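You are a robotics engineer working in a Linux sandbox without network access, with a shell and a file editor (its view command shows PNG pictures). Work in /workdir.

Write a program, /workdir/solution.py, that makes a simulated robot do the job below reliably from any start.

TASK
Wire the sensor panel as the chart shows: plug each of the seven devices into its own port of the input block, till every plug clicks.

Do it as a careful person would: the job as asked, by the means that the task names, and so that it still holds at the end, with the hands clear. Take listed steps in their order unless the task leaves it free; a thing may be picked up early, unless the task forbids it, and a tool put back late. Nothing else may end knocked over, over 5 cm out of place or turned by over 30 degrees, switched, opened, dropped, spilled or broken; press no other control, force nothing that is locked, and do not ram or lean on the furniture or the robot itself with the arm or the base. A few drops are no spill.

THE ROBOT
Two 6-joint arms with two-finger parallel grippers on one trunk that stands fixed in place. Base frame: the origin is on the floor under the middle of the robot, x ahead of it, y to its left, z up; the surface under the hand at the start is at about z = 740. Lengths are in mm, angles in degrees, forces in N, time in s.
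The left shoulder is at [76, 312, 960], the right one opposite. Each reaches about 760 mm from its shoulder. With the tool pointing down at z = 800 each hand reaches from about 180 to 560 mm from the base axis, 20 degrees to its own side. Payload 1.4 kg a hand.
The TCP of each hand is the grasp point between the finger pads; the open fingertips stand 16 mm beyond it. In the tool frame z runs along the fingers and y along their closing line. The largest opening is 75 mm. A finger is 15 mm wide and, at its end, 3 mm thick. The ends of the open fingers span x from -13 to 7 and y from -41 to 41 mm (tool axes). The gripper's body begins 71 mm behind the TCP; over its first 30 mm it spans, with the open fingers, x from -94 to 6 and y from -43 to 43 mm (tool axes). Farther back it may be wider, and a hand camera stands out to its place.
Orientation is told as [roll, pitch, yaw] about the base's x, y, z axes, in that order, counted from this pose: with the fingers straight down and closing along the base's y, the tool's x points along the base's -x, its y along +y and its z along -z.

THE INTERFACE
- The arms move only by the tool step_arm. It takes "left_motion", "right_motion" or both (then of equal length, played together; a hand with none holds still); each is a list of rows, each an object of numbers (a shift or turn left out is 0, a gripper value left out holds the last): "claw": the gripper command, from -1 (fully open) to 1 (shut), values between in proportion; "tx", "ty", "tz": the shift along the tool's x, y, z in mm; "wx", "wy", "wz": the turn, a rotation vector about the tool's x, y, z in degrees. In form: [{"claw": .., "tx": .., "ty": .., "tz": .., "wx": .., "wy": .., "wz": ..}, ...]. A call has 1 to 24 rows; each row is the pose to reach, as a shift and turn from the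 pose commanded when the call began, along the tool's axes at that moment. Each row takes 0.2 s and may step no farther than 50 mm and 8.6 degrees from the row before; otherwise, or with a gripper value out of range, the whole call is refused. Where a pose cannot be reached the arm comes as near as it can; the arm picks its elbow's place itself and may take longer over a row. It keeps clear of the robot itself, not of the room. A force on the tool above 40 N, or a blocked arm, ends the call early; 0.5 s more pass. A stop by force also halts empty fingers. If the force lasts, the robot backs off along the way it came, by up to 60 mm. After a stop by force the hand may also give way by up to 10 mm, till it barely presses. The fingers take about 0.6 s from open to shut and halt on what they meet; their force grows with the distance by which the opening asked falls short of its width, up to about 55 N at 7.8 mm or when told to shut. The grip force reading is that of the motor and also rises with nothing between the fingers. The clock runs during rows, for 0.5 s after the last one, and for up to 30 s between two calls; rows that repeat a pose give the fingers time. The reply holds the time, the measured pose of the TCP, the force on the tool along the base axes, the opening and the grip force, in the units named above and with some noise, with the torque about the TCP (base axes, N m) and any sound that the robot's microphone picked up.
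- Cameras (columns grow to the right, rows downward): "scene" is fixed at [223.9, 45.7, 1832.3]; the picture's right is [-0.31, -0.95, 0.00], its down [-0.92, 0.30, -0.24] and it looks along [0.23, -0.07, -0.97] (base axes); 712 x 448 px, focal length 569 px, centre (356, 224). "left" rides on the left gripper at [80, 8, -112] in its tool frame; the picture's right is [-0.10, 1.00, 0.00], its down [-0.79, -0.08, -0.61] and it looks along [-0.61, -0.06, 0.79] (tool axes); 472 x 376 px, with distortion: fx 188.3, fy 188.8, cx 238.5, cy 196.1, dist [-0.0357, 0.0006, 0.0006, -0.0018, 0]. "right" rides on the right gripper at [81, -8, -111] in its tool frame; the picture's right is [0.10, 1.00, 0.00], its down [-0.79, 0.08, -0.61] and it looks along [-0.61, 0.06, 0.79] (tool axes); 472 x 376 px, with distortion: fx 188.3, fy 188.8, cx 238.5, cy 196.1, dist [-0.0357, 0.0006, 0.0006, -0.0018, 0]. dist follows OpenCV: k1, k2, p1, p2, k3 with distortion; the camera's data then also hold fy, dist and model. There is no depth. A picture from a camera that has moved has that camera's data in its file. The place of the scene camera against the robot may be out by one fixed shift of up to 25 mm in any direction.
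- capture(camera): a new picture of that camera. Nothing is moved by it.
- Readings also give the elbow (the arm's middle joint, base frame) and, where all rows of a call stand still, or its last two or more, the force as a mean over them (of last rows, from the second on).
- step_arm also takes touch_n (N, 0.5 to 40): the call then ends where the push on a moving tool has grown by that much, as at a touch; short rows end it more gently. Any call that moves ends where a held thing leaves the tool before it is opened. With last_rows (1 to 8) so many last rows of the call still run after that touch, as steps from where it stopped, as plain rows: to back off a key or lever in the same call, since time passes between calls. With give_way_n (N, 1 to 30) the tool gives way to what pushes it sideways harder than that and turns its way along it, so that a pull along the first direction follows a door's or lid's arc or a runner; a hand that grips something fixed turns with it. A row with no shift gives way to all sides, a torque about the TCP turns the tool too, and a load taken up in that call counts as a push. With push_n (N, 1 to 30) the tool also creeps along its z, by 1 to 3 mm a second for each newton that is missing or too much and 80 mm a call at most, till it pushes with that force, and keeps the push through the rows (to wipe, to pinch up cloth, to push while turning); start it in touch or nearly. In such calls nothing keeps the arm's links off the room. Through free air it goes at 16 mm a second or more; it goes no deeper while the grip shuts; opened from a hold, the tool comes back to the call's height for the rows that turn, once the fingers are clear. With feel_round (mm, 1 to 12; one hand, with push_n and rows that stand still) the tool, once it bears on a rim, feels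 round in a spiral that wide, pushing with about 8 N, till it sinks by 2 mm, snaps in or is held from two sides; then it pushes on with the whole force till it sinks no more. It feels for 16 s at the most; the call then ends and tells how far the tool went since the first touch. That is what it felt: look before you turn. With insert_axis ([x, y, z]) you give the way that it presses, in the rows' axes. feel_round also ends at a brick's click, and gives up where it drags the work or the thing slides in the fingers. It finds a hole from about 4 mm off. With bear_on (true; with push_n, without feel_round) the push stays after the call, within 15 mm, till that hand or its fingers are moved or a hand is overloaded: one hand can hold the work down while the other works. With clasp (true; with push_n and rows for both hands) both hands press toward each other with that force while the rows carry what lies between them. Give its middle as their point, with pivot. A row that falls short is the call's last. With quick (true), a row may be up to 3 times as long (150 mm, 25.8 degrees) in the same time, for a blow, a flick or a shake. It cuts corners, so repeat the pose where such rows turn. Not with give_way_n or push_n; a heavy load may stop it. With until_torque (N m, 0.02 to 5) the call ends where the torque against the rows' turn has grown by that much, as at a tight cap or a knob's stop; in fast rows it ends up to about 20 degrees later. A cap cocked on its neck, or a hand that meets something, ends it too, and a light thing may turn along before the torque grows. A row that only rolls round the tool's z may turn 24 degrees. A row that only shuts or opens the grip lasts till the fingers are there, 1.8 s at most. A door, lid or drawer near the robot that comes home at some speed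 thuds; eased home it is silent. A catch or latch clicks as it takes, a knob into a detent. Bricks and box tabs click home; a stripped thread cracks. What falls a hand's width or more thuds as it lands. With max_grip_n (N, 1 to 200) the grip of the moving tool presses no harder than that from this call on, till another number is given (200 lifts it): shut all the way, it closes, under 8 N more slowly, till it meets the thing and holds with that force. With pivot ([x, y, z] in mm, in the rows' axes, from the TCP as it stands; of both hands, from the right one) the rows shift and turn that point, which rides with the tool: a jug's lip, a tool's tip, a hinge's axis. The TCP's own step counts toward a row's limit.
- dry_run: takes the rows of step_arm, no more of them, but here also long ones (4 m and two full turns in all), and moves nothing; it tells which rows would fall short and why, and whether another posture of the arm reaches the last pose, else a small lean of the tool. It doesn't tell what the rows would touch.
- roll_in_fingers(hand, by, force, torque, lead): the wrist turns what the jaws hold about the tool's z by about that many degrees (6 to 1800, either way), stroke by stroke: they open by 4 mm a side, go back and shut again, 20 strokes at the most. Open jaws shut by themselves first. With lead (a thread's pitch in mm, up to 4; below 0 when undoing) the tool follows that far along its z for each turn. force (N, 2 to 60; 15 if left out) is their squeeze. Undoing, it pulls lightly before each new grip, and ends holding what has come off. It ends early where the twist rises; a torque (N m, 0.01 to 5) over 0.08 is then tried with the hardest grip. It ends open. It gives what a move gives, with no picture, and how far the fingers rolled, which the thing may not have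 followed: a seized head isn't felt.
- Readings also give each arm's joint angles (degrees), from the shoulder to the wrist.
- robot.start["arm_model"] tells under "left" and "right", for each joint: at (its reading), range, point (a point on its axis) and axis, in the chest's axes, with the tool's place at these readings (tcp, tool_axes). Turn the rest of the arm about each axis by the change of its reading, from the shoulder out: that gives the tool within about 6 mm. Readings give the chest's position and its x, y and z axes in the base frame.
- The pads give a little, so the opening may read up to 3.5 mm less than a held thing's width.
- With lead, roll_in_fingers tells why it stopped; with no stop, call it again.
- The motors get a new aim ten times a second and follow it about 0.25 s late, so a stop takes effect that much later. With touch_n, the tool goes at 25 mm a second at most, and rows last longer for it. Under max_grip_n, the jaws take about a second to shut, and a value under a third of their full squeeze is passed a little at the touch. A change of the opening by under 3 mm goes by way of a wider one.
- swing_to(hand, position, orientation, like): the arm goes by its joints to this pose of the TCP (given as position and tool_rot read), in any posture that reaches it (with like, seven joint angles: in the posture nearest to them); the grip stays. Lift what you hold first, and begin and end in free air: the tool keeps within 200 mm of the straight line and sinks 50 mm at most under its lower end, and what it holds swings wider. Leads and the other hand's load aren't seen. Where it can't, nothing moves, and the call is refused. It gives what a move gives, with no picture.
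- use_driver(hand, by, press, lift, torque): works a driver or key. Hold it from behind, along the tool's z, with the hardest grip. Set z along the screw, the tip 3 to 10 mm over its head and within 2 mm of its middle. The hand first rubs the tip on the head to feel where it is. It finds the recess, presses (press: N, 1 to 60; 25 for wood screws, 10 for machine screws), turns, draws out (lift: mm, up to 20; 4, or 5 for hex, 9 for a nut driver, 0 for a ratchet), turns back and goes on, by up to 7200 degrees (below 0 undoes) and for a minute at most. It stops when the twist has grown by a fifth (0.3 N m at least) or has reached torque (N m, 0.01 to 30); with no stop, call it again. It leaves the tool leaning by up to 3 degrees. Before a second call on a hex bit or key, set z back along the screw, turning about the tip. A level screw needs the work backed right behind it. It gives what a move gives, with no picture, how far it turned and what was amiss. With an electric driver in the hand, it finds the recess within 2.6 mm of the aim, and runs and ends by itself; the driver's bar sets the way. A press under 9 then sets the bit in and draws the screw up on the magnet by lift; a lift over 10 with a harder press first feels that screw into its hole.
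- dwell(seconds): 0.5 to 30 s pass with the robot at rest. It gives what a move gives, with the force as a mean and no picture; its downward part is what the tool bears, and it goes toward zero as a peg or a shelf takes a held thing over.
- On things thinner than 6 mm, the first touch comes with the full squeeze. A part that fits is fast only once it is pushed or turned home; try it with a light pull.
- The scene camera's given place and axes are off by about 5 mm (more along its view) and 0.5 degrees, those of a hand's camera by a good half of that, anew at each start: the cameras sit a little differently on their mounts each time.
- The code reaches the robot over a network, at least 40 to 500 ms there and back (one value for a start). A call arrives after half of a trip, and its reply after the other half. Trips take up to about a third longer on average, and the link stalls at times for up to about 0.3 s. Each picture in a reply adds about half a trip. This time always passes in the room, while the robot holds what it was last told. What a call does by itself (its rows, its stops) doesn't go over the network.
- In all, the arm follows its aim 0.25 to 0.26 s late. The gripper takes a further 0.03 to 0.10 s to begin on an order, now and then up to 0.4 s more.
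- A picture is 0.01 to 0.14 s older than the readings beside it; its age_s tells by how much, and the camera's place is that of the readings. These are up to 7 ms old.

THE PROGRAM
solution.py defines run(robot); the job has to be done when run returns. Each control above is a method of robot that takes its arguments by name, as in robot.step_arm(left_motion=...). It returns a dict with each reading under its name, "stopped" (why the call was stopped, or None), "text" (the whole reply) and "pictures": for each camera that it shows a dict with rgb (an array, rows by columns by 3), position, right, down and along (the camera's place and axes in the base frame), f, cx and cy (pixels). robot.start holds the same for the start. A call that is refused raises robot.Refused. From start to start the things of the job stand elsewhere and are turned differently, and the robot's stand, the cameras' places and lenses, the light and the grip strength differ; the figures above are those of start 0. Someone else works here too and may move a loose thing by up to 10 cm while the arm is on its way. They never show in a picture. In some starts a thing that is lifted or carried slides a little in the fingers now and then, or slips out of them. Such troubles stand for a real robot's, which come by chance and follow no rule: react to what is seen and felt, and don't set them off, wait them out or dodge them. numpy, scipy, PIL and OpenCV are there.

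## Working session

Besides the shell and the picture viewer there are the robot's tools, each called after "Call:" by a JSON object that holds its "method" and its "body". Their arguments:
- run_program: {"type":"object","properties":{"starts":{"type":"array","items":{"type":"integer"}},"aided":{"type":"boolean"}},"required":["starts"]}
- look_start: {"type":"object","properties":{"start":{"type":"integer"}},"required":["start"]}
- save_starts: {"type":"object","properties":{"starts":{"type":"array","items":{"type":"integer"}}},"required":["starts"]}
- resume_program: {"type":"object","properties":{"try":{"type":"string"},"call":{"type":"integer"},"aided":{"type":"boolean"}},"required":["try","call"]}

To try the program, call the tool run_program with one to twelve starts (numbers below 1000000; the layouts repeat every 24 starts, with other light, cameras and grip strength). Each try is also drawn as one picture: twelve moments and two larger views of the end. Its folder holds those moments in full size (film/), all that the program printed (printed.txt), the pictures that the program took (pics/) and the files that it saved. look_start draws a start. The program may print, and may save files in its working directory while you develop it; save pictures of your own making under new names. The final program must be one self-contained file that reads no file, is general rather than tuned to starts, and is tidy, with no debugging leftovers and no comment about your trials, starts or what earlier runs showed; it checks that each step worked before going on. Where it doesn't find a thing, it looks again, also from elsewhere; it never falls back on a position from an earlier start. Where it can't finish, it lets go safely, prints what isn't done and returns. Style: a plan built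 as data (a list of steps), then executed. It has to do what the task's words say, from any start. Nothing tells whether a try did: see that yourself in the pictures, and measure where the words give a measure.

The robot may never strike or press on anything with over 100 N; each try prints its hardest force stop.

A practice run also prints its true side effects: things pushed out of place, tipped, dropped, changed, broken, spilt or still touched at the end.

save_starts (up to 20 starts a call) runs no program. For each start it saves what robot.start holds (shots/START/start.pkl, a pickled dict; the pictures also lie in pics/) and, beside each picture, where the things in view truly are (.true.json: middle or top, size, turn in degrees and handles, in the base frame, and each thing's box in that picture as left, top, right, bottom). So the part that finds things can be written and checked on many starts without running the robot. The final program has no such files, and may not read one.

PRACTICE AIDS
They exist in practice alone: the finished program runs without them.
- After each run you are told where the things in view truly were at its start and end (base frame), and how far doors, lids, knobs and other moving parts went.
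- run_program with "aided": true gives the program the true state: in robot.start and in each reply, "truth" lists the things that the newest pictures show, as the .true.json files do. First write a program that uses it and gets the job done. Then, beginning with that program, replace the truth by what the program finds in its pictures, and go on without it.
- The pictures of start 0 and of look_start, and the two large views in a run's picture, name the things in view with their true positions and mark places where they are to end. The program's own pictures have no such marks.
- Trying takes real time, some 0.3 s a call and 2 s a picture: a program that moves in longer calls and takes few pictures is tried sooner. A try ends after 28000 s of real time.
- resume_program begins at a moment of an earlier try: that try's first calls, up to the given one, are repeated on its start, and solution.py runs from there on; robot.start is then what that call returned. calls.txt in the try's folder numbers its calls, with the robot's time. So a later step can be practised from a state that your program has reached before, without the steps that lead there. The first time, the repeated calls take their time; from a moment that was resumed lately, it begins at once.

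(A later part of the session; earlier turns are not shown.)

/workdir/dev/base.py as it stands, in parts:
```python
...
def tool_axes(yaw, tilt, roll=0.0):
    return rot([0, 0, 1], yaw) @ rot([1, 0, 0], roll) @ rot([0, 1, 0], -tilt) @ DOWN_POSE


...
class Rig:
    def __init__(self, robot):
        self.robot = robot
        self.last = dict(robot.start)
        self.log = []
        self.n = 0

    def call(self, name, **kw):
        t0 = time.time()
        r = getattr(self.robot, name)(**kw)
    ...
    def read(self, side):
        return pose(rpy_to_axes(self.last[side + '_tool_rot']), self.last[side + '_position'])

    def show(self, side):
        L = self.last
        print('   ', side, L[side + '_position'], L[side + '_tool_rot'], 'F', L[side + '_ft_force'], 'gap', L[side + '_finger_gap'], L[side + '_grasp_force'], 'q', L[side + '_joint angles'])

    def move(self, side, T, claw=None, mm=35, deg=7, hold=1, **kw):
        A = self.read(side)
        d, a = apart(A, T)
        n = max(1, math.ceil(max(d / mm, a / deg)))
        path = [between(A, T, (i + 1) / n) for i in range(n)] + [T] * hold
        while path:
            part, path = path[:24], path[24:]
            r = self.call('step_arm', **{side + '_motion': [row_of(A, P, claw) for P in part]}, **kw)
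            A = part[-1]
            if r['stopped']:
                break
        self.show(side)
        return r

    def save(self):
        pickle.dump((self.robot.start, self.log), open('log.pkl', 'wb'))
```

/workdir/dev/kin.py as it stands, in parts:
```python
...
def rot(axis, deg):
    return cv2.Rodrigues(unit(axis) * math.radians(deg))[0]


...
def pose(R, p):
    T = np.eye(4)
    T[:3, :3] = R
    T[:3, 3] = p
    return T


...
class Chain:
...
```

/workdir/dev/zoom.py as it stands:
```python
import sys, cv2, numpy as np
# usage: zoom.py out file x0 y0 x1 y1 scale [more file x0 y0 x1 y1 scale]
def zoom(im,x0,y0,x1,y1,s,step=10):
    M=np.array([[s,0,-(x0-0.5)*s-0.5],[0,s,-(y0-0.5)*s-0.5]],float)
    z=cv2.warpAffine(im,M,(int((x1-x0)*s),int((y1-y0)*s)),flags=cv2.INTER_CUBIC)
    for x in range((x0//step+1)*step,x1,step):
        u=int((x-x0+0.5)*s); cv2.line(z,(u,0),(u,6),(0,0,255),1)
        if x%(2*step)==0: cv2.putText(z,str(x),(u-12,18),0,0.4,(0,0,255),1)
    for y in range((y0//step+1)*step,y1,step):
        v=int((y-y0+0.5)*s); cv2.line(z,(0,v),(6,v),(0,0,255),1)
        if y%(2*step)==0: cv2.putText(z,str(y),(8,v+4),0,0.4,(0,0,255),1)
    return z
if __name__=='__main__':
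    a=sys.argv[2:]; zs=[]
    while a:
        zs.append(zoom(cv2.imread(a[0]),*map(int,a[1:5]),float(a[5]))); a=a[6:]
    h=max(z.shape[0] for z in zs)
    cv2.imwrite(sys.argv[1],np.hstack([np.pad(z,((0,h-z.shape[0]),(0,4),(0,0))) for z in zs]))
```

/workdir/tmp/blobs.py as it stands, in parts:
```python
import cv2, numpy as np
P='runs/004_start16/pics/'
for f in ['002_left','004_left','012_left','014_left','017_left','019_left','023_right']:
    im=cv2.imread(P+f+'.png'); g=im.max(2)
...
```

View /workdir/tmp/a.png

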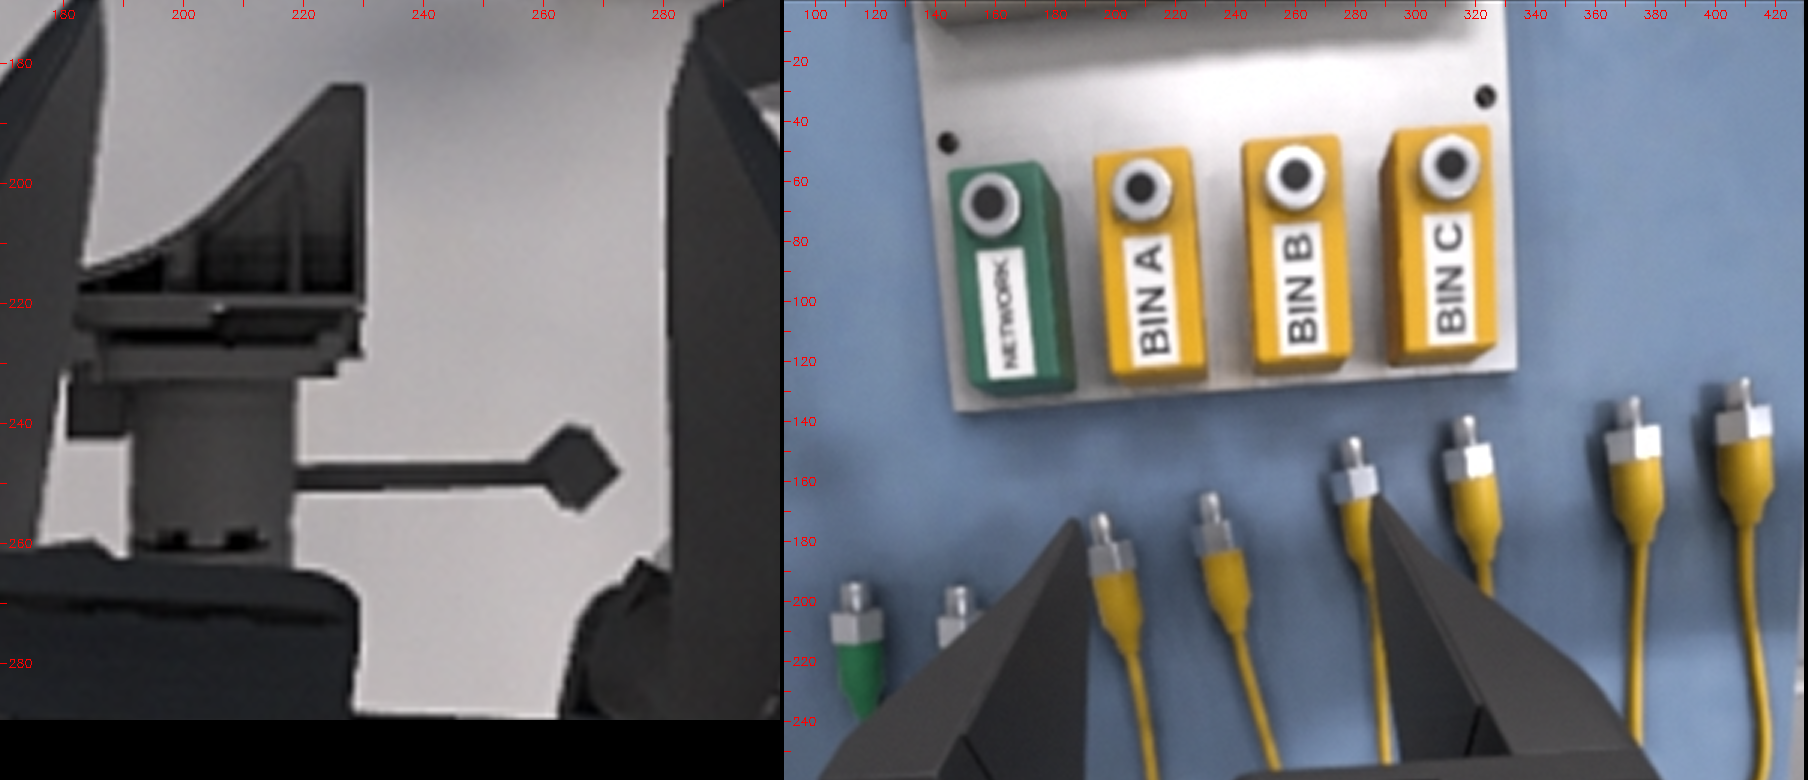

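View /workdir/tmp/b.png

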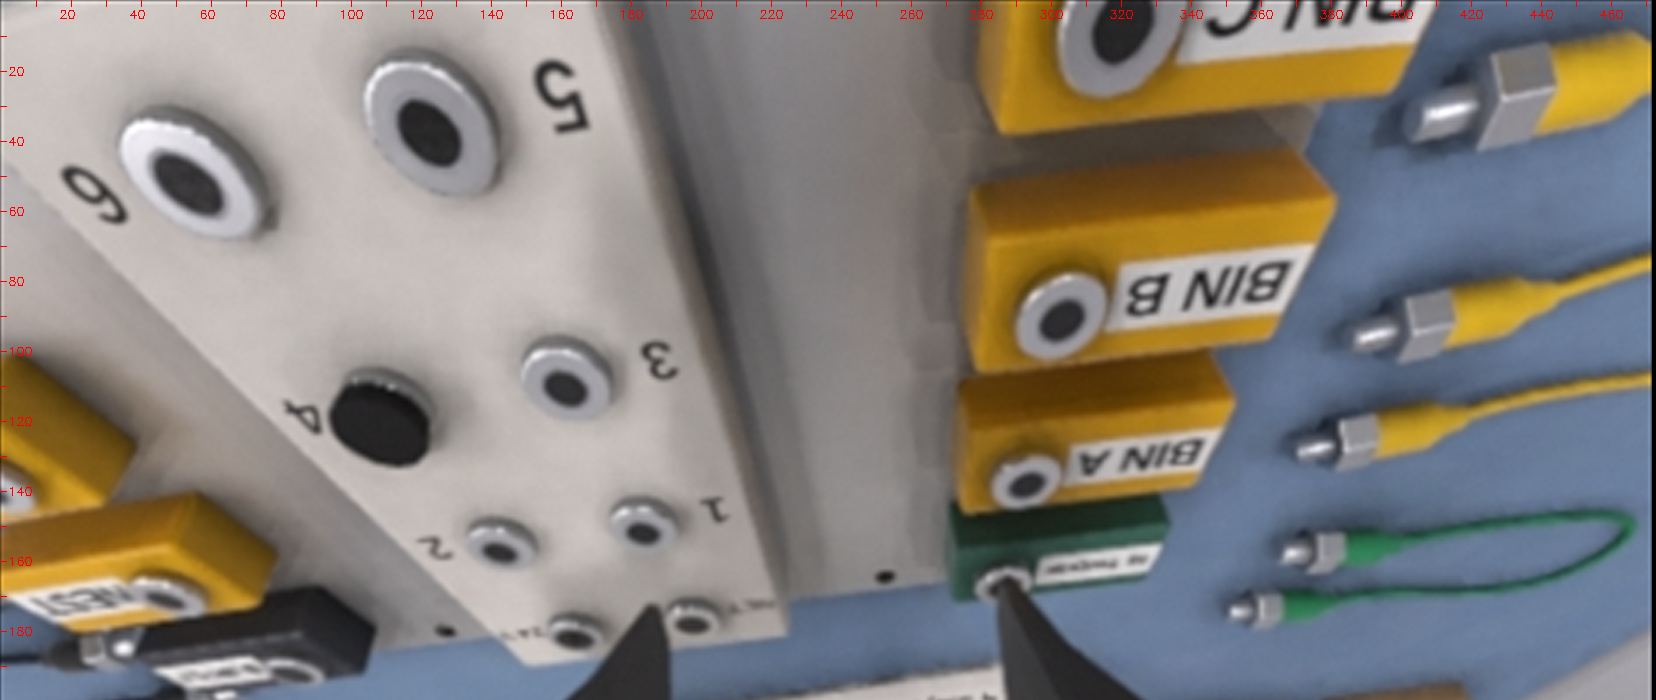

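```bash
cd /workdir; cat > dev/cam0.py <<'E'
import json, numpy as np, cv2
from kin import *
def load(f):
    j=json.load(open(f+'.json')); j['rgb']=cv2.imread(f+'.png')[:,:,::-1].copy(); return j
def campose(j):
    u,_,vt=np.linalg.svd(np.array([j['right'],j['down'],j['along']]).T)
    return pose(u@vt,j['position'])
def proj(j,T,P):
    P=np.asarray(P,float); Q=(P-T[:3,3])@T[:3,:3]
    x,y=Q[...,0]/Q[...,2],Q[...,1]/Q[...,2]
    if 'dist' in j:
        k1,k2,p1,p2,k3=j['dist']; r2=x*x+y*y; g=1+k1*r2+k2*r2*r2
        x,y=x*g+2*p1*x*y+p2*(r2+2*x*x),y*g+p1*(r2+2*y*y)+2*p2*x*y
    return np.stack([j['f']*x+j['cx'],j.get('fy',j['f'])*y+j['cy']],-1)
def ray(j,T,uv):
    K=np.array([[j['f'],0,j['cx']],[0,j.get('fy',j['f']),j['cy']],[0,0,1]])
    n=cv2.undistortPoints(np.array(uv,float).reshape(-1,1,2),K,np.array(j.get('dist',[0]*5),float)).reshape(-1,2)
    return np.c_[n,np.ones(len(n))]@T[:3,:3].T
def onplane(j,T,uv,z):
    r=ray(j,T,uv); return T[:3,3]+r*((z-T[2,3])/r[:,2])[:,None]
E
P=runs/004_start16/pics; python3 dev/zoom.py tmp/a.png $P/004_left.png 20 0 400 260 4.5;  python3 dev/zoom.py tmp/b.png $P/012_left.png 60 0 320 260 3.5 shots/16/pics/000_scene.png 255 155 475 305 4.5
cat > tmp/t.py <<'E'
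import sys; sys.path.insert(0,'dev')
from cam0 import *
import pickle
j=pickle.load(open('shots/16/start.pkl','rb'))['pictures']['scene']; T=campose(j)
g=j['rgb'].max(2)
n,l,st,c=cv2.connectedComponentsWithStats((g<75).astype(np.uint8))
for i in range(1,n):
    if 260<c[i][0]<465 and 160<c[i][1]<300 and 4<st[i,4]<150 and st[i,4]>0.6*st[i,2]*st[i,3]:
        print(c[i].round(1),st[i,4],onplane(j,T,c[i],770).round(1))
E
python3 tmp/t.py
```

```text
[289. 172.] 5 [[549.8 214.2 770. ]]
[332.1 176. ] 7 [[558.6 124.4 770. ]]
[311.2 179.2] 19 [[543.4 165.6 770. ]]
[311. 184.] 5 [[533.  163.7 770. ]]
[362.8 188.4] 19 [[544.5  56.9 770. ]]
[383.  192.2] 23 [[544.5  14.5 770. ]]
[417. 191.] 9 [[560.7 -53.8 770. ]]
[435.3 201.4] 27 [[545.9 -94.2 770. ]]
[306.4 201.4] 13 [[494.5 164.9 770. ]]
[358.4 210.6] 13 [[496.   56.5 770. ]]
[379.  214.5] 14 [[496.1  13.8 770. ]]
[301.5 224. ] 14 [[445.8 164.2 770. ]]
[431.5 224. ] 14 [[497.1 -94.3 770. ]]
[444.9 226.8] 10 [[ 496.6 -121.8  770. ]]
[353.9 233.5] 15 [[447.   56.2 770. ]]
[374.9 237.1] 69 [[448.1  13.2 770. ]]
[273.2 243.8] 5 [[394.7 210.9 770. ]]
[296.5 247. ] 14 [[397.4 163.5 770. ]]
[349.5 256.9] 15 [[398.4  55.4 770. ]]
[370.5 260.7] 14 [[398.9  12.8 770. ]]
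[313.7 264.9] 9 [[368.6 122.  770. ]]
[402.  281.2] 10 [[370.7 -55.9 770. ]]
```

View /workdir/tmp/a.png

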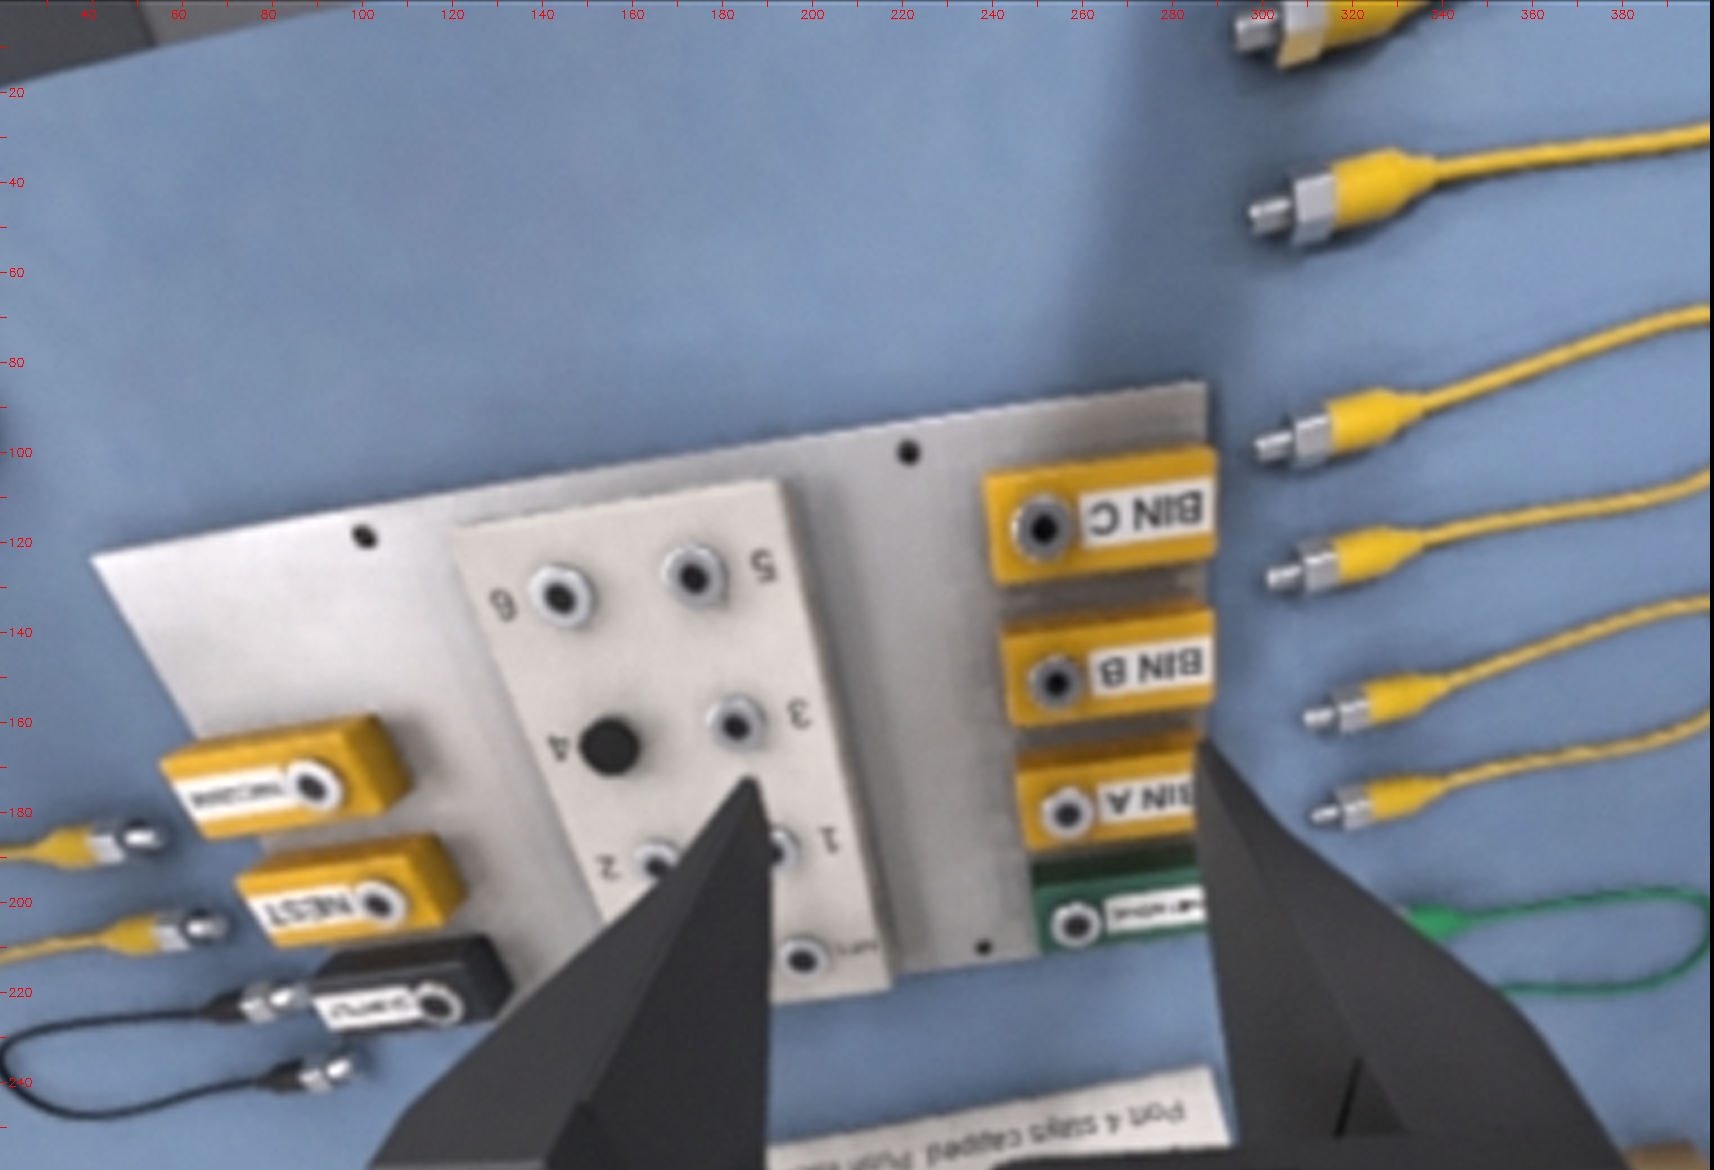

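View /workdir/tmp/b.png

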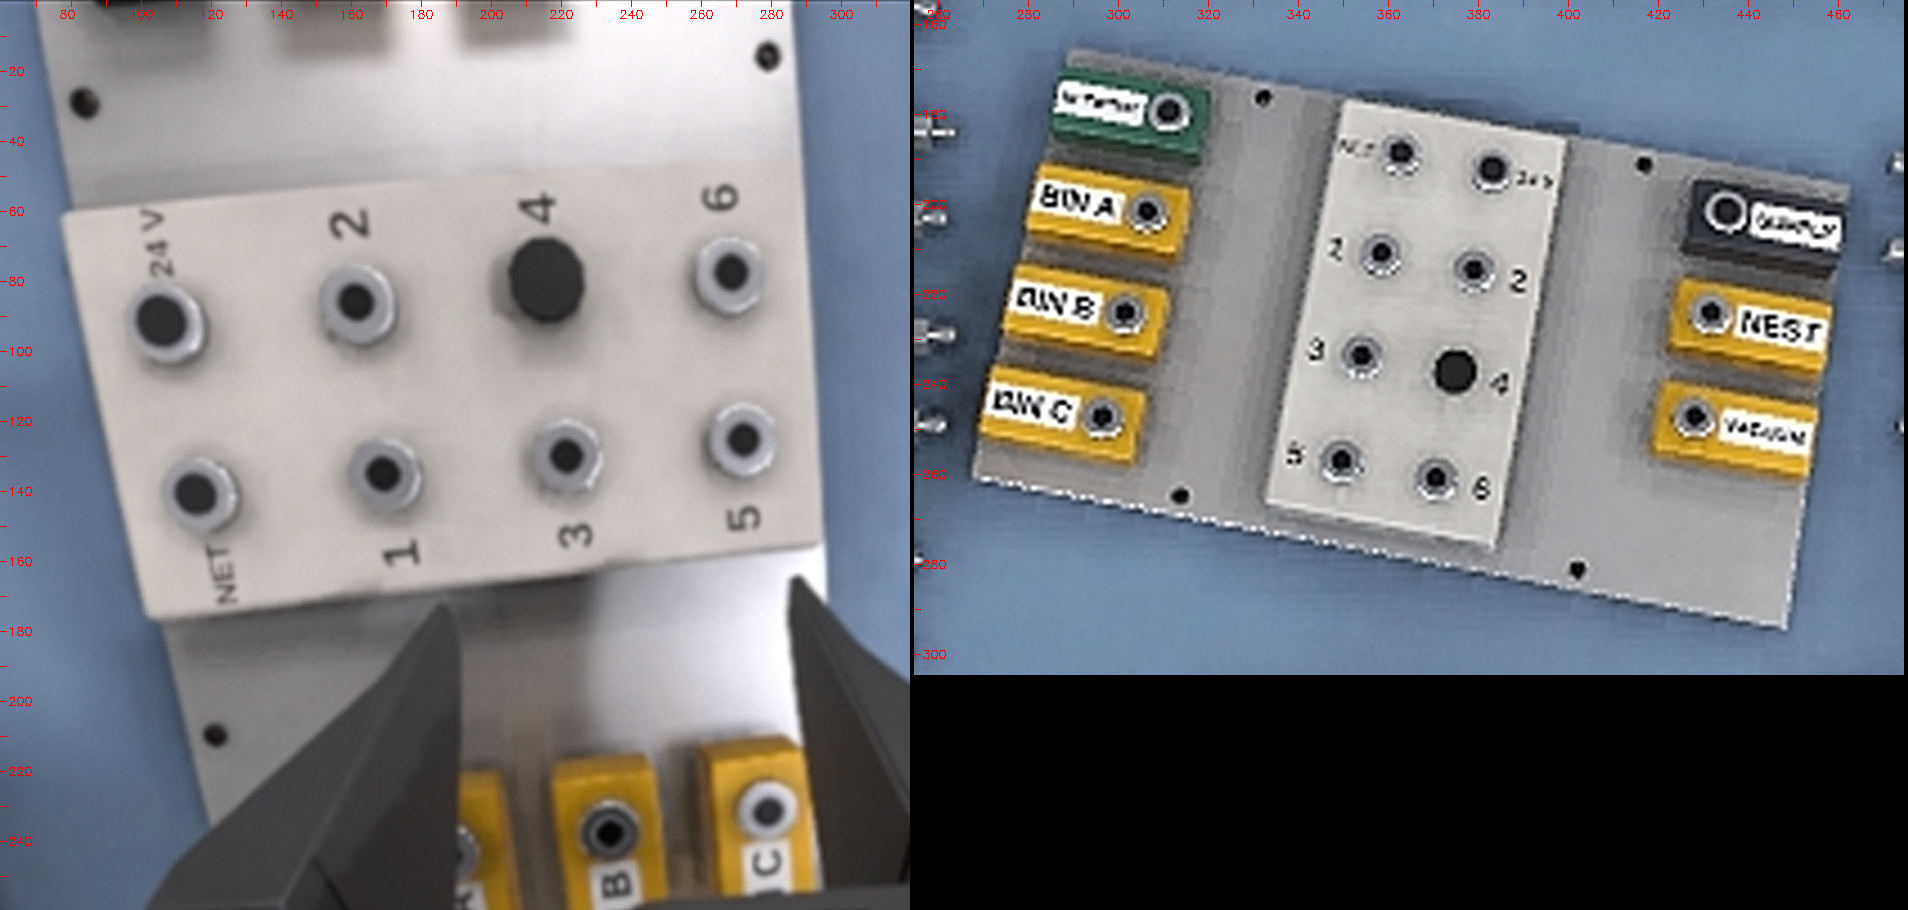

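```bash
cd /workdir; cat > tmp/ba.py <<'E'
import sys; sys.path.insert(0,'dev')
from cam0 import *
from scipy.optimize import least_squares
import pickle
P='runs/004_start16/pics/'
def z(px,py,x0,y0,s,off=0): return ((px-off+0.5)/s+x0-0.5,(py+0.5)/s+y0-0.5)
a=lambda x,y: z(x,y,20,0,4.5)
b=lambda x,y: z(x,y,60,0,3.5)
c=lambda x,y: z(x,y,255,155,4.5,914)
d=lambda x,y: z(x,y,90,0,3,784)
e=lambda x,y: z(x,y,0,0,3.5)
obs={
'004_left':dict(sNL=(221.5,100.5),sNR=(100.5,119),sFL=a(983,947),C=(251.5,117.3),B=(254.3,151.7),A=(256.6,180.6),NW=(258.8,205.4),p5=(173.8,128),p6=(144,132.6),p3=(183.1,161.3),NET=(197.9,213.1),SUP=a(436,1005),NEST=a(377,904),VAC=a(311,788),cap=(155.2,165.6),
   plNR=a(90,558),plNL=a(1205,380),bNL=a(780,478),bFL=a(891,987),
   y1=a(1335,197),y2=a(1330,423),y3=a(1334,565),y4=a(1367,703),y5=a(1369,803)),
'012_left':dict(sNR=(278.9,15.6),sFR=(83.5,29.3),sFL=(121.2,209.6),cap=(215.6,80.2),p6=(268.5,77.4),p2=(161.3,85.9),V=(105.7,91.3),p5=(271.9,125.1),p3=(221.4,130),p1=(169,135),NET=(115.3,140.7),C=(279.1,231.6),B=(233.8,238.1),bFR=b(61,213),bFL=b(148,621),bNL=b(822,543)),
'014_left':dict(sNL=(323,31.6),sFL=(143.8,47.5),C=(312,54.5),B=(260.1,58.1),A=(208.4,62.2),NW=(157.7,67.2),plFL=d(953,412),plNL=d(1518,372),y0=d(1744,437),y1=d(1635,456),y2=d(1472,474),y3=d(1356,494),y4=d(1219,549),y5=d(1113,570),g1=d(859,642)),
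'017_left':dict(p5=(122.2,37.6),p6=(53.5,52.4),B=(303,91.2),p3=(161.1,110.7),A=(292.9,138.3),p1=(183.3,152.1),p2=(142.3,157.6),sFL=(252.5,164.2),NET=(197.4,178.1),V=(163.8,182.3),sFR=e(447,631),bFR=e(524,665),bFL=e(789,635)),
'scene':dict(sFL=(332.1,176),NW=(311.2,179.2),NET=(362.8,188.4),V=(383,192.2),sFR=(417,191),SUP=(435.3,201.4),A=(306.4,201.4),p1=(358.4,210.6),p2=(379,214.5),B=(301.5,224),NEST=(431.5,224),p3=(353.9,233.5),cap=(374.9,237.1),C=(296.5,247),p5=(349.5,256.9),p6=(370.5,260.7),sNL=(313.7,264.9),sNR=(402,281.2),VAC=c(1695,416),plFL=c(1070,47),plFR=c(1850,186),plNR=c(1786,627),plNL=c(972,478),bFL=c(1343,98),bFR=c(1569,140),bNR=c(1497,545),bNL=c(1265,500)),
}
cams={k:(load(P+k) if k!='scene' else pickle.load(open('shots/16/start.pkl','rb'))['pictures']['scene']) for k in obs}
par=dict(px=470,py=35,yaw=0,pitch=48,by=21,dy=128,zs=778,zd=778,sx=96,sy=91,zp=744,plx=103,ply=186,bx=92,bw=50,zb=774,zc=783,off=3)
names=list(par)
def model(v):
    p=dict(zip(names,v)); M={}
    for i,(l,r,dl,dr) in enumerate([('NET','V','NW','SUP'),('p1','p2','A','NEST'),('p3','cap','B','VAC'),('p5','p6','C','none')]):
        x=(1.5-i)*p['pitch']
        M[l]=(x,p['by'],p['zs']);M[r]=(x,-p['by'],p['zc'] if r=='cap' else p['zs']);M[dl]=(x,p['dy'],p['zd']);M[dr]=(x,-p['dy'],p['zd'])
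    for k,sx,sy in [('FL',1,1),('FR',1,-1),('NL',-1,1),('NR',-1,-1)]:
        M['s'+k]=(sx*p['sx'],sy*p['sy'],p['zp']+0.5);M['pl'+k]=(sx*p['plx'],sy*p['ply'],p['zp']);M['b'+k]=(sx*p['bx'],sy*p['bw'],p['zb'])
    R=rot([0,0,1],p['yaw']+1e-9)
    M={k:R@np.array(v)+[p['px'],p['py'],0] for k,v in M.items()}
    for k,(x,y,yaw) in dict(y0=(285,254,9),y1=(327,259,9),y2=(388,262,9),y3=(429,267,9),y4=(483,283,9),y5=(524,288,9),g1=(629,307,-3)).items():
        M[k]=np.array([x,y,748])+rot([0,0,1],yaw)@[0,-p['off'],0]+[0,0,0]
    return M
def res(v,show=False):
    M=model(v[:len(names)]); out=[]
    for i,k in enumerate(obs):
        w=v[len(names)+6*i:][:6]; T0=campose(cams[k]); T=pose(cv2.Rodrigues(w[3:]*0.01)[0]@T0[:3,:3],T0[:3,3]+w[:3])
        for n,uv in obs[k].items():
            r=proj(cams[k],T,M[n])-uv
            if n[0] in 'yg': r=r*[0.2,0.2]
            out+=list(r)
            if show and np.abs(r).max()>0.6: print(k,n,r.round(2))
        out+=list(w*(0.02 if k!='scene' else 0.05))
        if show: print(k,'shift',w[:3].round(1),'turn',np.degrees(w[3:]*0.01).round(2))
    out.append((v[names.index('zp')]-744)*0.3)
    return np.array(out)
v=np.r_[list(par.values()),np.zeros(6*len(obs))]
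s=least_squares(res,v,loss='soft_l1',f_scale=0.4); res(s.x,True); print(dict(zip(names,s.x.round(2).tolist())), np.sqrt(np.mean(s.fun**2)))
pickle.dump((s.x,names,list(obs)),open('tmp/ba.pkl','wb'))
E
python3 tmp/ba.py
```

```text
004_left shift [9.  1.7 1.9] turn [ 3.29  1.87 -1.46]
012_left bNL [-0.06  0.93]
012_left shift [  1.   -6.9 -13.5] turn [ 3.14  2.17 -1.46]
014_left shift [ 7.2 -7.2 -7.9] turn [ 1.36  3.01 -1.37]
017_left bFR [0.68 0.  ]
017_left shift [ 5.   3.8 -1.5] turn [ 3.66  2.64 -0.4 ]
scene shift [1.7 1.3 0.8] turn [-0.02 -0.08 -0.88]
{'px': 474.72, 'py': 31.36, 'yaw': -0.22, 'pitch': 48.51, 'by': 21.25, 'dy': 129.57, 'zs': 773.0, 'zd': 773.01, 'sx': 97.11, 'sy': 91.05, 'zp': 744.04, 'plx': 105.66, 'ply': 186.84, 'bx': 96.05, 'bw': 52.25, 'zb': 766.32, 'zc': 775.14, 'off': 5.75} 0.19114000027032155
```

```bash
cd /workdir; python3 - <<'E'
s=open('dev/base.py').read()
s=s.replace("""        self.n = 0
""","""        self.n = 0
        self.chain = {s: Chain(robot.start, s) for s in ('left', 'right')} if 'arm_model' in robot.start else None
        self.cmd = {s: self.read(s) for s in ('left', 'right')}
""")
s=s.replace("""        A = self.read(side)
        d, a""","""        A = self.cmd[side]
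        d, a""")
s=s.replace("""            A = part[-1]
""","""            A = self.cmd[side] = part[-1]
            self.log[-1] += (side, A)
            extra = [l for l in r['text'].split('\\n') if not l.startswith(('left_', 'right_', 'chest', 't:', 'left joints', 'right joints'))]
            if extra:
                print('   !!', extra)
""")
open('dev/base.py','w').write(s)
E
cat > dev/exp2.py <<'E'

def run(robot):
    rig = Rig(robot)
    rng = np.random.default_rng(0)
    T = pose(tool_axes(99, -30), [520, 290, 830])
    rig.move('left', pose(tool_axes(0, 0), [400, 300, 900]))
    rig.move('left', T)
    rig.call('capture', camera='left')
    for ax in range(3):
        for d in [2, 4, 8, 12, 10, 8, 4, 0, -4, -8, -4, 0]:
            U = T.copy(); U[ax, 3] += d
            rig.move('left', U)
    rig.call('dwell', seconds=5); rig.show('left')
    rig.log[-1] += ('left', T)
    for k in range(14):
        U = pose(tool_axes(rng.uniform(70, 100), rng.uniform(-30, -10)), [rng.uniform(380, 480), rng.uniform(30, 200), rng.uniform(830, 870)])
        rig.move('left', U)
        rig.call('capture', camera='left')
    for k in range(14):
        U = pose(tool_axes(rng.uniform(-30, 30), rng.uniform(15, 55)), [rng.uniform(400, 540), rng.uniform(30, 170), rng.uniform(850, 880)])
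        rig.move('left', U)
        rig.call('capture', camera='left')
    rig.save()
E
cat dev/kin.py dev/base.py dev/exp2.py > solution.py
```

```text
(no output)
```

Call:
{"method": "run_program", "body": {"starts": [16,15]}}

```text
start 16: the program ran to its end; ended at 116 s after 96 calls; force stops 0; side effects: none; picture: runs/005_start16/film.png
truly, at the start (base frame, mm): green lead middle [617.0, 403.0, 743.0]; green plug middle [629.0, 307.0, 748.0], turned -3.0 degrees; green plug middle [587.0, 311.0, 748.0], turned -3.0 degrees; yellow lead middle [492.0, 379.0, 743.0]; yellow plug middle [524.0, 288.0, 748.0], turned 9.0 degrees; yellow plug middle [483.0, 283.0, 748.0], turned 9.0 degrees; yellow lead middle [397.0, 358.0, 743.0]; yellow plug middle [429.0, 267.0, 748.0], turned 9.0 degrees; yellow plug middle [388.0, 262.0, 748.0], turned 9.0 degrees; yellow lead middle [295.0, 350.0, 743.0]; yellow plug middle [327.0, 259.0, 748.0], turned 9.0 degrees; yellow plug middle [285.0, 254.0, 748.0], turned 9.0 degrees; black lead middle [582.0, -289.0, 743.0]; black plug middle [595.0, -193.0, 748.0], turned 7.0 degrees; black plug middle [553.0, -197.0, 748.0], turned 7.0 degrees; yellow lead middle [491.0, -307.0, 743.0]
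truly, at the end (base frame, mm): green lead middle [617.0, 403.0, 743.0]; green plug middle [629.0, 307.0, 748.0], turned -3.0 degrees; green plug middle [587.0, 311.0, 748.0], turned -3.0 degrees; yellow lead middle [492.0, 379.0, 743.0]; yellow plug middle [524.0, 288.0, 748.0], turned 9.0 degrees; yellow plug middle [483.0, 283.0, 748.0], turned 9.0 degrees; yellow lead middle [397.0, 358.0, 743.0]; yellow plug middle [429.0, 267.0, 748.0], turned 9.0 degrees; yellow plug middle [388.0, 262.0, 748.0], turned 9.0 degrees; yellow lead middle [295.0, 350.0, 743.0]; yellow plug middle [327.0, 259.0, 748.0], turned 9.0 degrees; yellow plug middle [285.0, 254.0, 748.0], turned 9.0 degrees; black lead middle [582.0, -289.0, 743.0]; black plug middle [595.0, -193.0, 748.0], turned 7.0 degrees; black plug middle [553.0, -197.0, 748.0], turned 7.0 degrees; yellow lead middle [491.0, -307.0, 743.0]
9] F [-8.0, 8.2, -1.0] gap 74.7 0.1 q [34.3, 39.4, 0.0, 82.0, 24.3, 119.1, 36.6]
#76 capture real 1.0s t=None stopped=None pics=['left']
#77 step_arm real 1.5s t=95.8 stopped=None pics=[]
    left [406.2, 158.8, 872.2] [2.6, -52.0, 21.0] F [5.5, -4.0, 0.0] gap 74.7 0.1 q [36.4, 10.7, 0.0, 128.9, 8.3, 133.4, 45.5]
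#78 capture real 1.1s t=None stopped=None pics=['left']
#79 step_arm real 1.5s t=98.3 stopped=None pics=[]
    left [541.1, 160.5, 877.6] [-0.2, -22.5, 26.4] F [-13.8, 4.7, -2.8] gap 74.7 0.2 q [18.0, 46.5, 0.0, 62.4, 54.5, 105.5, 42.1]
#80 capture real 1.0s t=None stopped=None pics=['left']
#81 step_arm real 1.6s t=100.6 stopped=None pics=[]
    left [512.3, 163.8, 842.3] [1.3, -22.4, -2.6] F [10.3, -4.6, -0.9] gap 74.7 0.0 q [17.9, 39.0, 0.0, 84.0, 35.5, 97.0, 14.2]
#82 capture real 1.0s t=None stopped=None pics=['left']
#83 step_arm real 1.4s t=102.8 stopped=None pics=[]
    left [526.7, 40.2, 873.8] [-0.8, -33.1, -0.2] F [-11.0, 7.3, -1.9] gap 74.7 0.1 q [31.9, 43.7, 0.0, 71.3, 35.6, 106.0, 27.3]
#84 capture real 1.3s t=None stopped=None pics=['left']
#85 step_arm real 1.3s t=104.8 stopped=None pics=[]
    left [499.8, 36.8, 875.0] [0.4, -17.8, 3.9] F [-13.7, 8.1, -3.0] gap 74.7 0.1 q [31.6, 54.5, 0.0, 48.0, 63.0, 100.6, 34.2]
#86 capture real 1.0s t=None stopped=None pics=['left']
#87 step_arm real 1.8s t=107.3 stopped=None pics=[]
    left [407.9, 151.4, 840.6] [0.3, -49.6, -1.7] F [5.2, -5.3, -2.0] gap 74.7 0.1 q [30.3, 10.1, 0.0, 141.3, -17.2, 111.6, 19.5]
#88 capture real 1.0s t=None stopped=None pics=['left']
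#89 step_arm real 1.5s t=109.5 stopped=None pics=[]
    left [540.0, 111.0, 863.8] [0.2, -34.3, -10.3] F [-9.0, 3.0, -0.9] gap 74.7 0.1 q [23.0, 37.5, 0.0, 85.2, 23.8, 97.3, 10.5]
#90 capture real 1.2s t=None stopped=None pics=['left']
#91 step_arm real 1.5s t=111.6 stopped=None pics=[]
    left [429.0, 57.5, 843.8] [1.6, -47.9, -19.7] F [5.3, -4.4, -2.7] gap 74.7 0.1 q [37.7, 20.2, 0.0, 125.4, -11.8, 104.8, 12.4]
#92 capture real 1.0s t=None stopped=None pics=['left']
#93 step_arm real 1.7s t=114.0 stopped=None pics=[]
    left [514.5, 112.2, 859.9] [-0.5, -37.9, 2.4] F [-8.9, 5.0, -0.2] gap 74.7 0.1 q [26.0, 31.9, 0.0, 96.5, 17.0, 106.5, 23.1]
#94 capture real 1.0s t=None stopped=None pics=['left']
#95 step_arm real 1.3s t=115.9 stopped=None pics=[]
    left [488.7, 169.3, 849.3] [1.0, -45.8, -6.5] F [6.8, -3.5, -1.2] gap 74.7 0.2 q [20.0, 20.7, 0.0, 121.8, -7.2, 100.6, 9.5]
#96 capture real 1.3s t=None stopped=None pics=['left']

start 15: the program ran to its end; ended at 95 s after 96 calls; force stops 0; side effects: none; picture: runs/005_start15/film.png
truly, at the start (base frame, mm): green lead middle [616.0, 338.0, 743.0]; green plug middle [603.0, 243.0, 748.0], turned -18.0 degrees; green plug middle [564.0, 257.0, 748.0], turned -18.0 degrees; yellow lead middle [491.0, 327.0, 743.0]; yellow plug middle [512.0, 233.0, 748.0], turned 2.0 degrees; yellow plug middle [470.0, 233.0, 748.0], turned 2.0 degrees; yellow lead middle [407.0, 327.0, 743.0]; yellow plug middle [428.0, 233.0, 748.0], turned 2.0 degrees; yellow plug middle [386.0, 233.0, 748.0], turned 2.0 degrees; yellow lead middle [289.0, 353.0, 743.0]; yellow plug middle [328.0, 265.0, 748.0], turned 13.0 degrees; yellow plug middle [287.0, 257.0, 748.0], turned 13.0 degrees; black lead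 middle [627.0, -303.0, 743.0]; black plug middle [638.0, -207.0, 748.0], turned 8.0 degrees; black plug middle [596.0, -211.0, 748.0], turned 8.0 degrees; yellow lead middle [491.0, -357.0, 743.0]
truly, at the end (base frame, mm): green lead middle [616.0, 338.0, 743.0]; green plug middle [603.0, 243.0, 748.0], turned -18.0 degrees; green plug middle [564.0, 257.0, 748.0], turned -18.0 degrees; yellow lead middle [491.0, 327.0, 743.0]; yellow plug middle [512.0, 233.0, 748.0], turned 2.0 degrees; yellow plug middle [470.0, 233.0, 748.0], turned 2.0 degrees; yellow lead middle [407.0, 327.0, 743.0]; yellow plug middle [428.0, 233.0, 748.0], turned 2.0 degrees; yellow plug middle [386.0, 233.0, 748.0], turned 2.0 degrees; yellow lead middle [289.0, 353.0, 743.0]; yellow plug middle [328.0, 265.0, 748.0], turned 13.0 degrees; black lead middle [627.0, -303.0, 743.0]; black plug middle [638.0, -207.0, 748.0], turned 8.0 degrees; black plug middle [596.0, -211.0, 748.0], turned 8.0 degrees; yellow lead middle [491.0, -357.0, 743.0]; yellow plug middle [512.0, -263.0, 748.0], turned 2.0 degrees
3.6, 11.9] F [-7.2, 8.0, 0.0] gap 75.1 0.1 q [34.3, 39.0, 0.0, 82.3, 24.6, 119.1, 36.8]
#76 capture real 1.0s t=None stopped=None pics=['left']
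#77 step_arm real 1.5s t=79.3 stopped=None pics=[]
    left [403.7, 158.2, 869.9] [3.1, -52.3, 20.5] F [5.1, -3.3, -0.5] gap 75.1 0.1 q [36.9, 10.8, 0.0, 129.4, 7.9, 134.0, 45.8]
#78 capture real 1.0s t=None stopped=None pics=['left']
#79 step_arm real 1.2s t=81.2 stopped=None pics=[]
    left [540.3, 158.1, 877.6] [-0.7, -22.9, 27.0] F [-12.9, 4.5, -3.2] gap 75.1 0.1 q [18.3, 45.9, 0.0, 63.6, 53.5, 105.5, 42.8]
#80 capture real 0.8s t=None stopped=None pics=['left']
#81 step_arm real 1.4s t=83.1 stopped=None pics=[]
    left [511.2, 163.9, 843.2] [1.1, -22.2, -2.6] F [9.7, -4.7, -0.6] gap 75.1 0.1 q [17.9, 38.9, 0.0, 83.9, 35.9, 96.8, 14.2]
#82 capture real 0.9s t=None stopped=None pics=['left']
#83 step_arm real 1.2s t=84.8 stopped=None pics=[]
    left [530.6, 39.9, 874.8] [-0.6, -33.2, -0.5] F [-10.2, 6.6, -1.2] gap 75.1 0.0 q [31.8, 44.6, 0.0, 69.6, 36.3, 106.0, 26.9]
#84 capture real 1.1s t=None stopped=None pics=['left']
#85 step_arm real 1.1s t=86.2 stopped=None pics=[]
    left [501.7, 36.4, 876.5] [0.0, -17.9, 4.0] F [-12.7, 7.1, -2.5] gap 75.1 0.1 q [31.4, 54.8, 0.0, 47.2, 63.3, 100.3, 34.1]
#86 capture real 0.9s t=None stopped=None pics=['left']
#87 step_arm real 1.5s t=88.3 stopped=None pics=[]
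    left [407.5, 152.0, 841.2] [0.3, -49.6, -1.4] F [4.3, -5.0, -2.2] gap 75.1 0.1 q [30.4, 10.0, 0.0, 141.2, -16.9, 111.9, 19.8]
#88 capture real 0.9s t=None stopped=None pics=['left']
#89 step_arm real 1.2s t=90.0 stopped=None pics=[]
    left [541.8, 108.1, 863.6] [-0.3, -34.5, -10.2] F [-8.8, 3.1, -0.2] gap 75.1 0.2 q [23.1, 37.9, 0.0, 84.7, 23.6, 96.9, 10.7]
#90 capture real 0.9s t=None stopped=None pics=['left']
#91 step_arm real 1.3s t=91.7 stopped=None pics=[]
    left [427.1, 54.0, 844.9] [1.7, -47.6, -19.8] F [5.0, -4.7, -2.4] gap 75.1 0.1 q [38.3, 20.2, 0.0, 124.8, -10.7, 105.1, 12.8]
#92 capture real 0.9s t=None stopped=None pics=['left']
#93 step_arm real 1.4s t=93.3 stopped=None pics=[]
    left [516.5, 109.7, 863.9] [-0.7, -38.5, 2.6] F [-8.0, 4.8, -0.9] gap 75.1 0.1 q [26.3, 31.8, 0.0, 95.9, 17.1, 106.9, 23.3]
#94 capture real 0.8s t=None stopped=None pics=['left']
#95 step_arm real 1.3s t=95.0 stopped=None pics=[]
    left [490.1, 167.2, 850.8] [0.9, -46.2, -6.8] F [6.6, -4.0, -1.4] gap 75.1 0.0 q [20.1, 20.7, 0.0, 121.7, -7.7, 100.4, 9.3]
#96 capture real 0.9s t=None stopped=None pics=['left']
```

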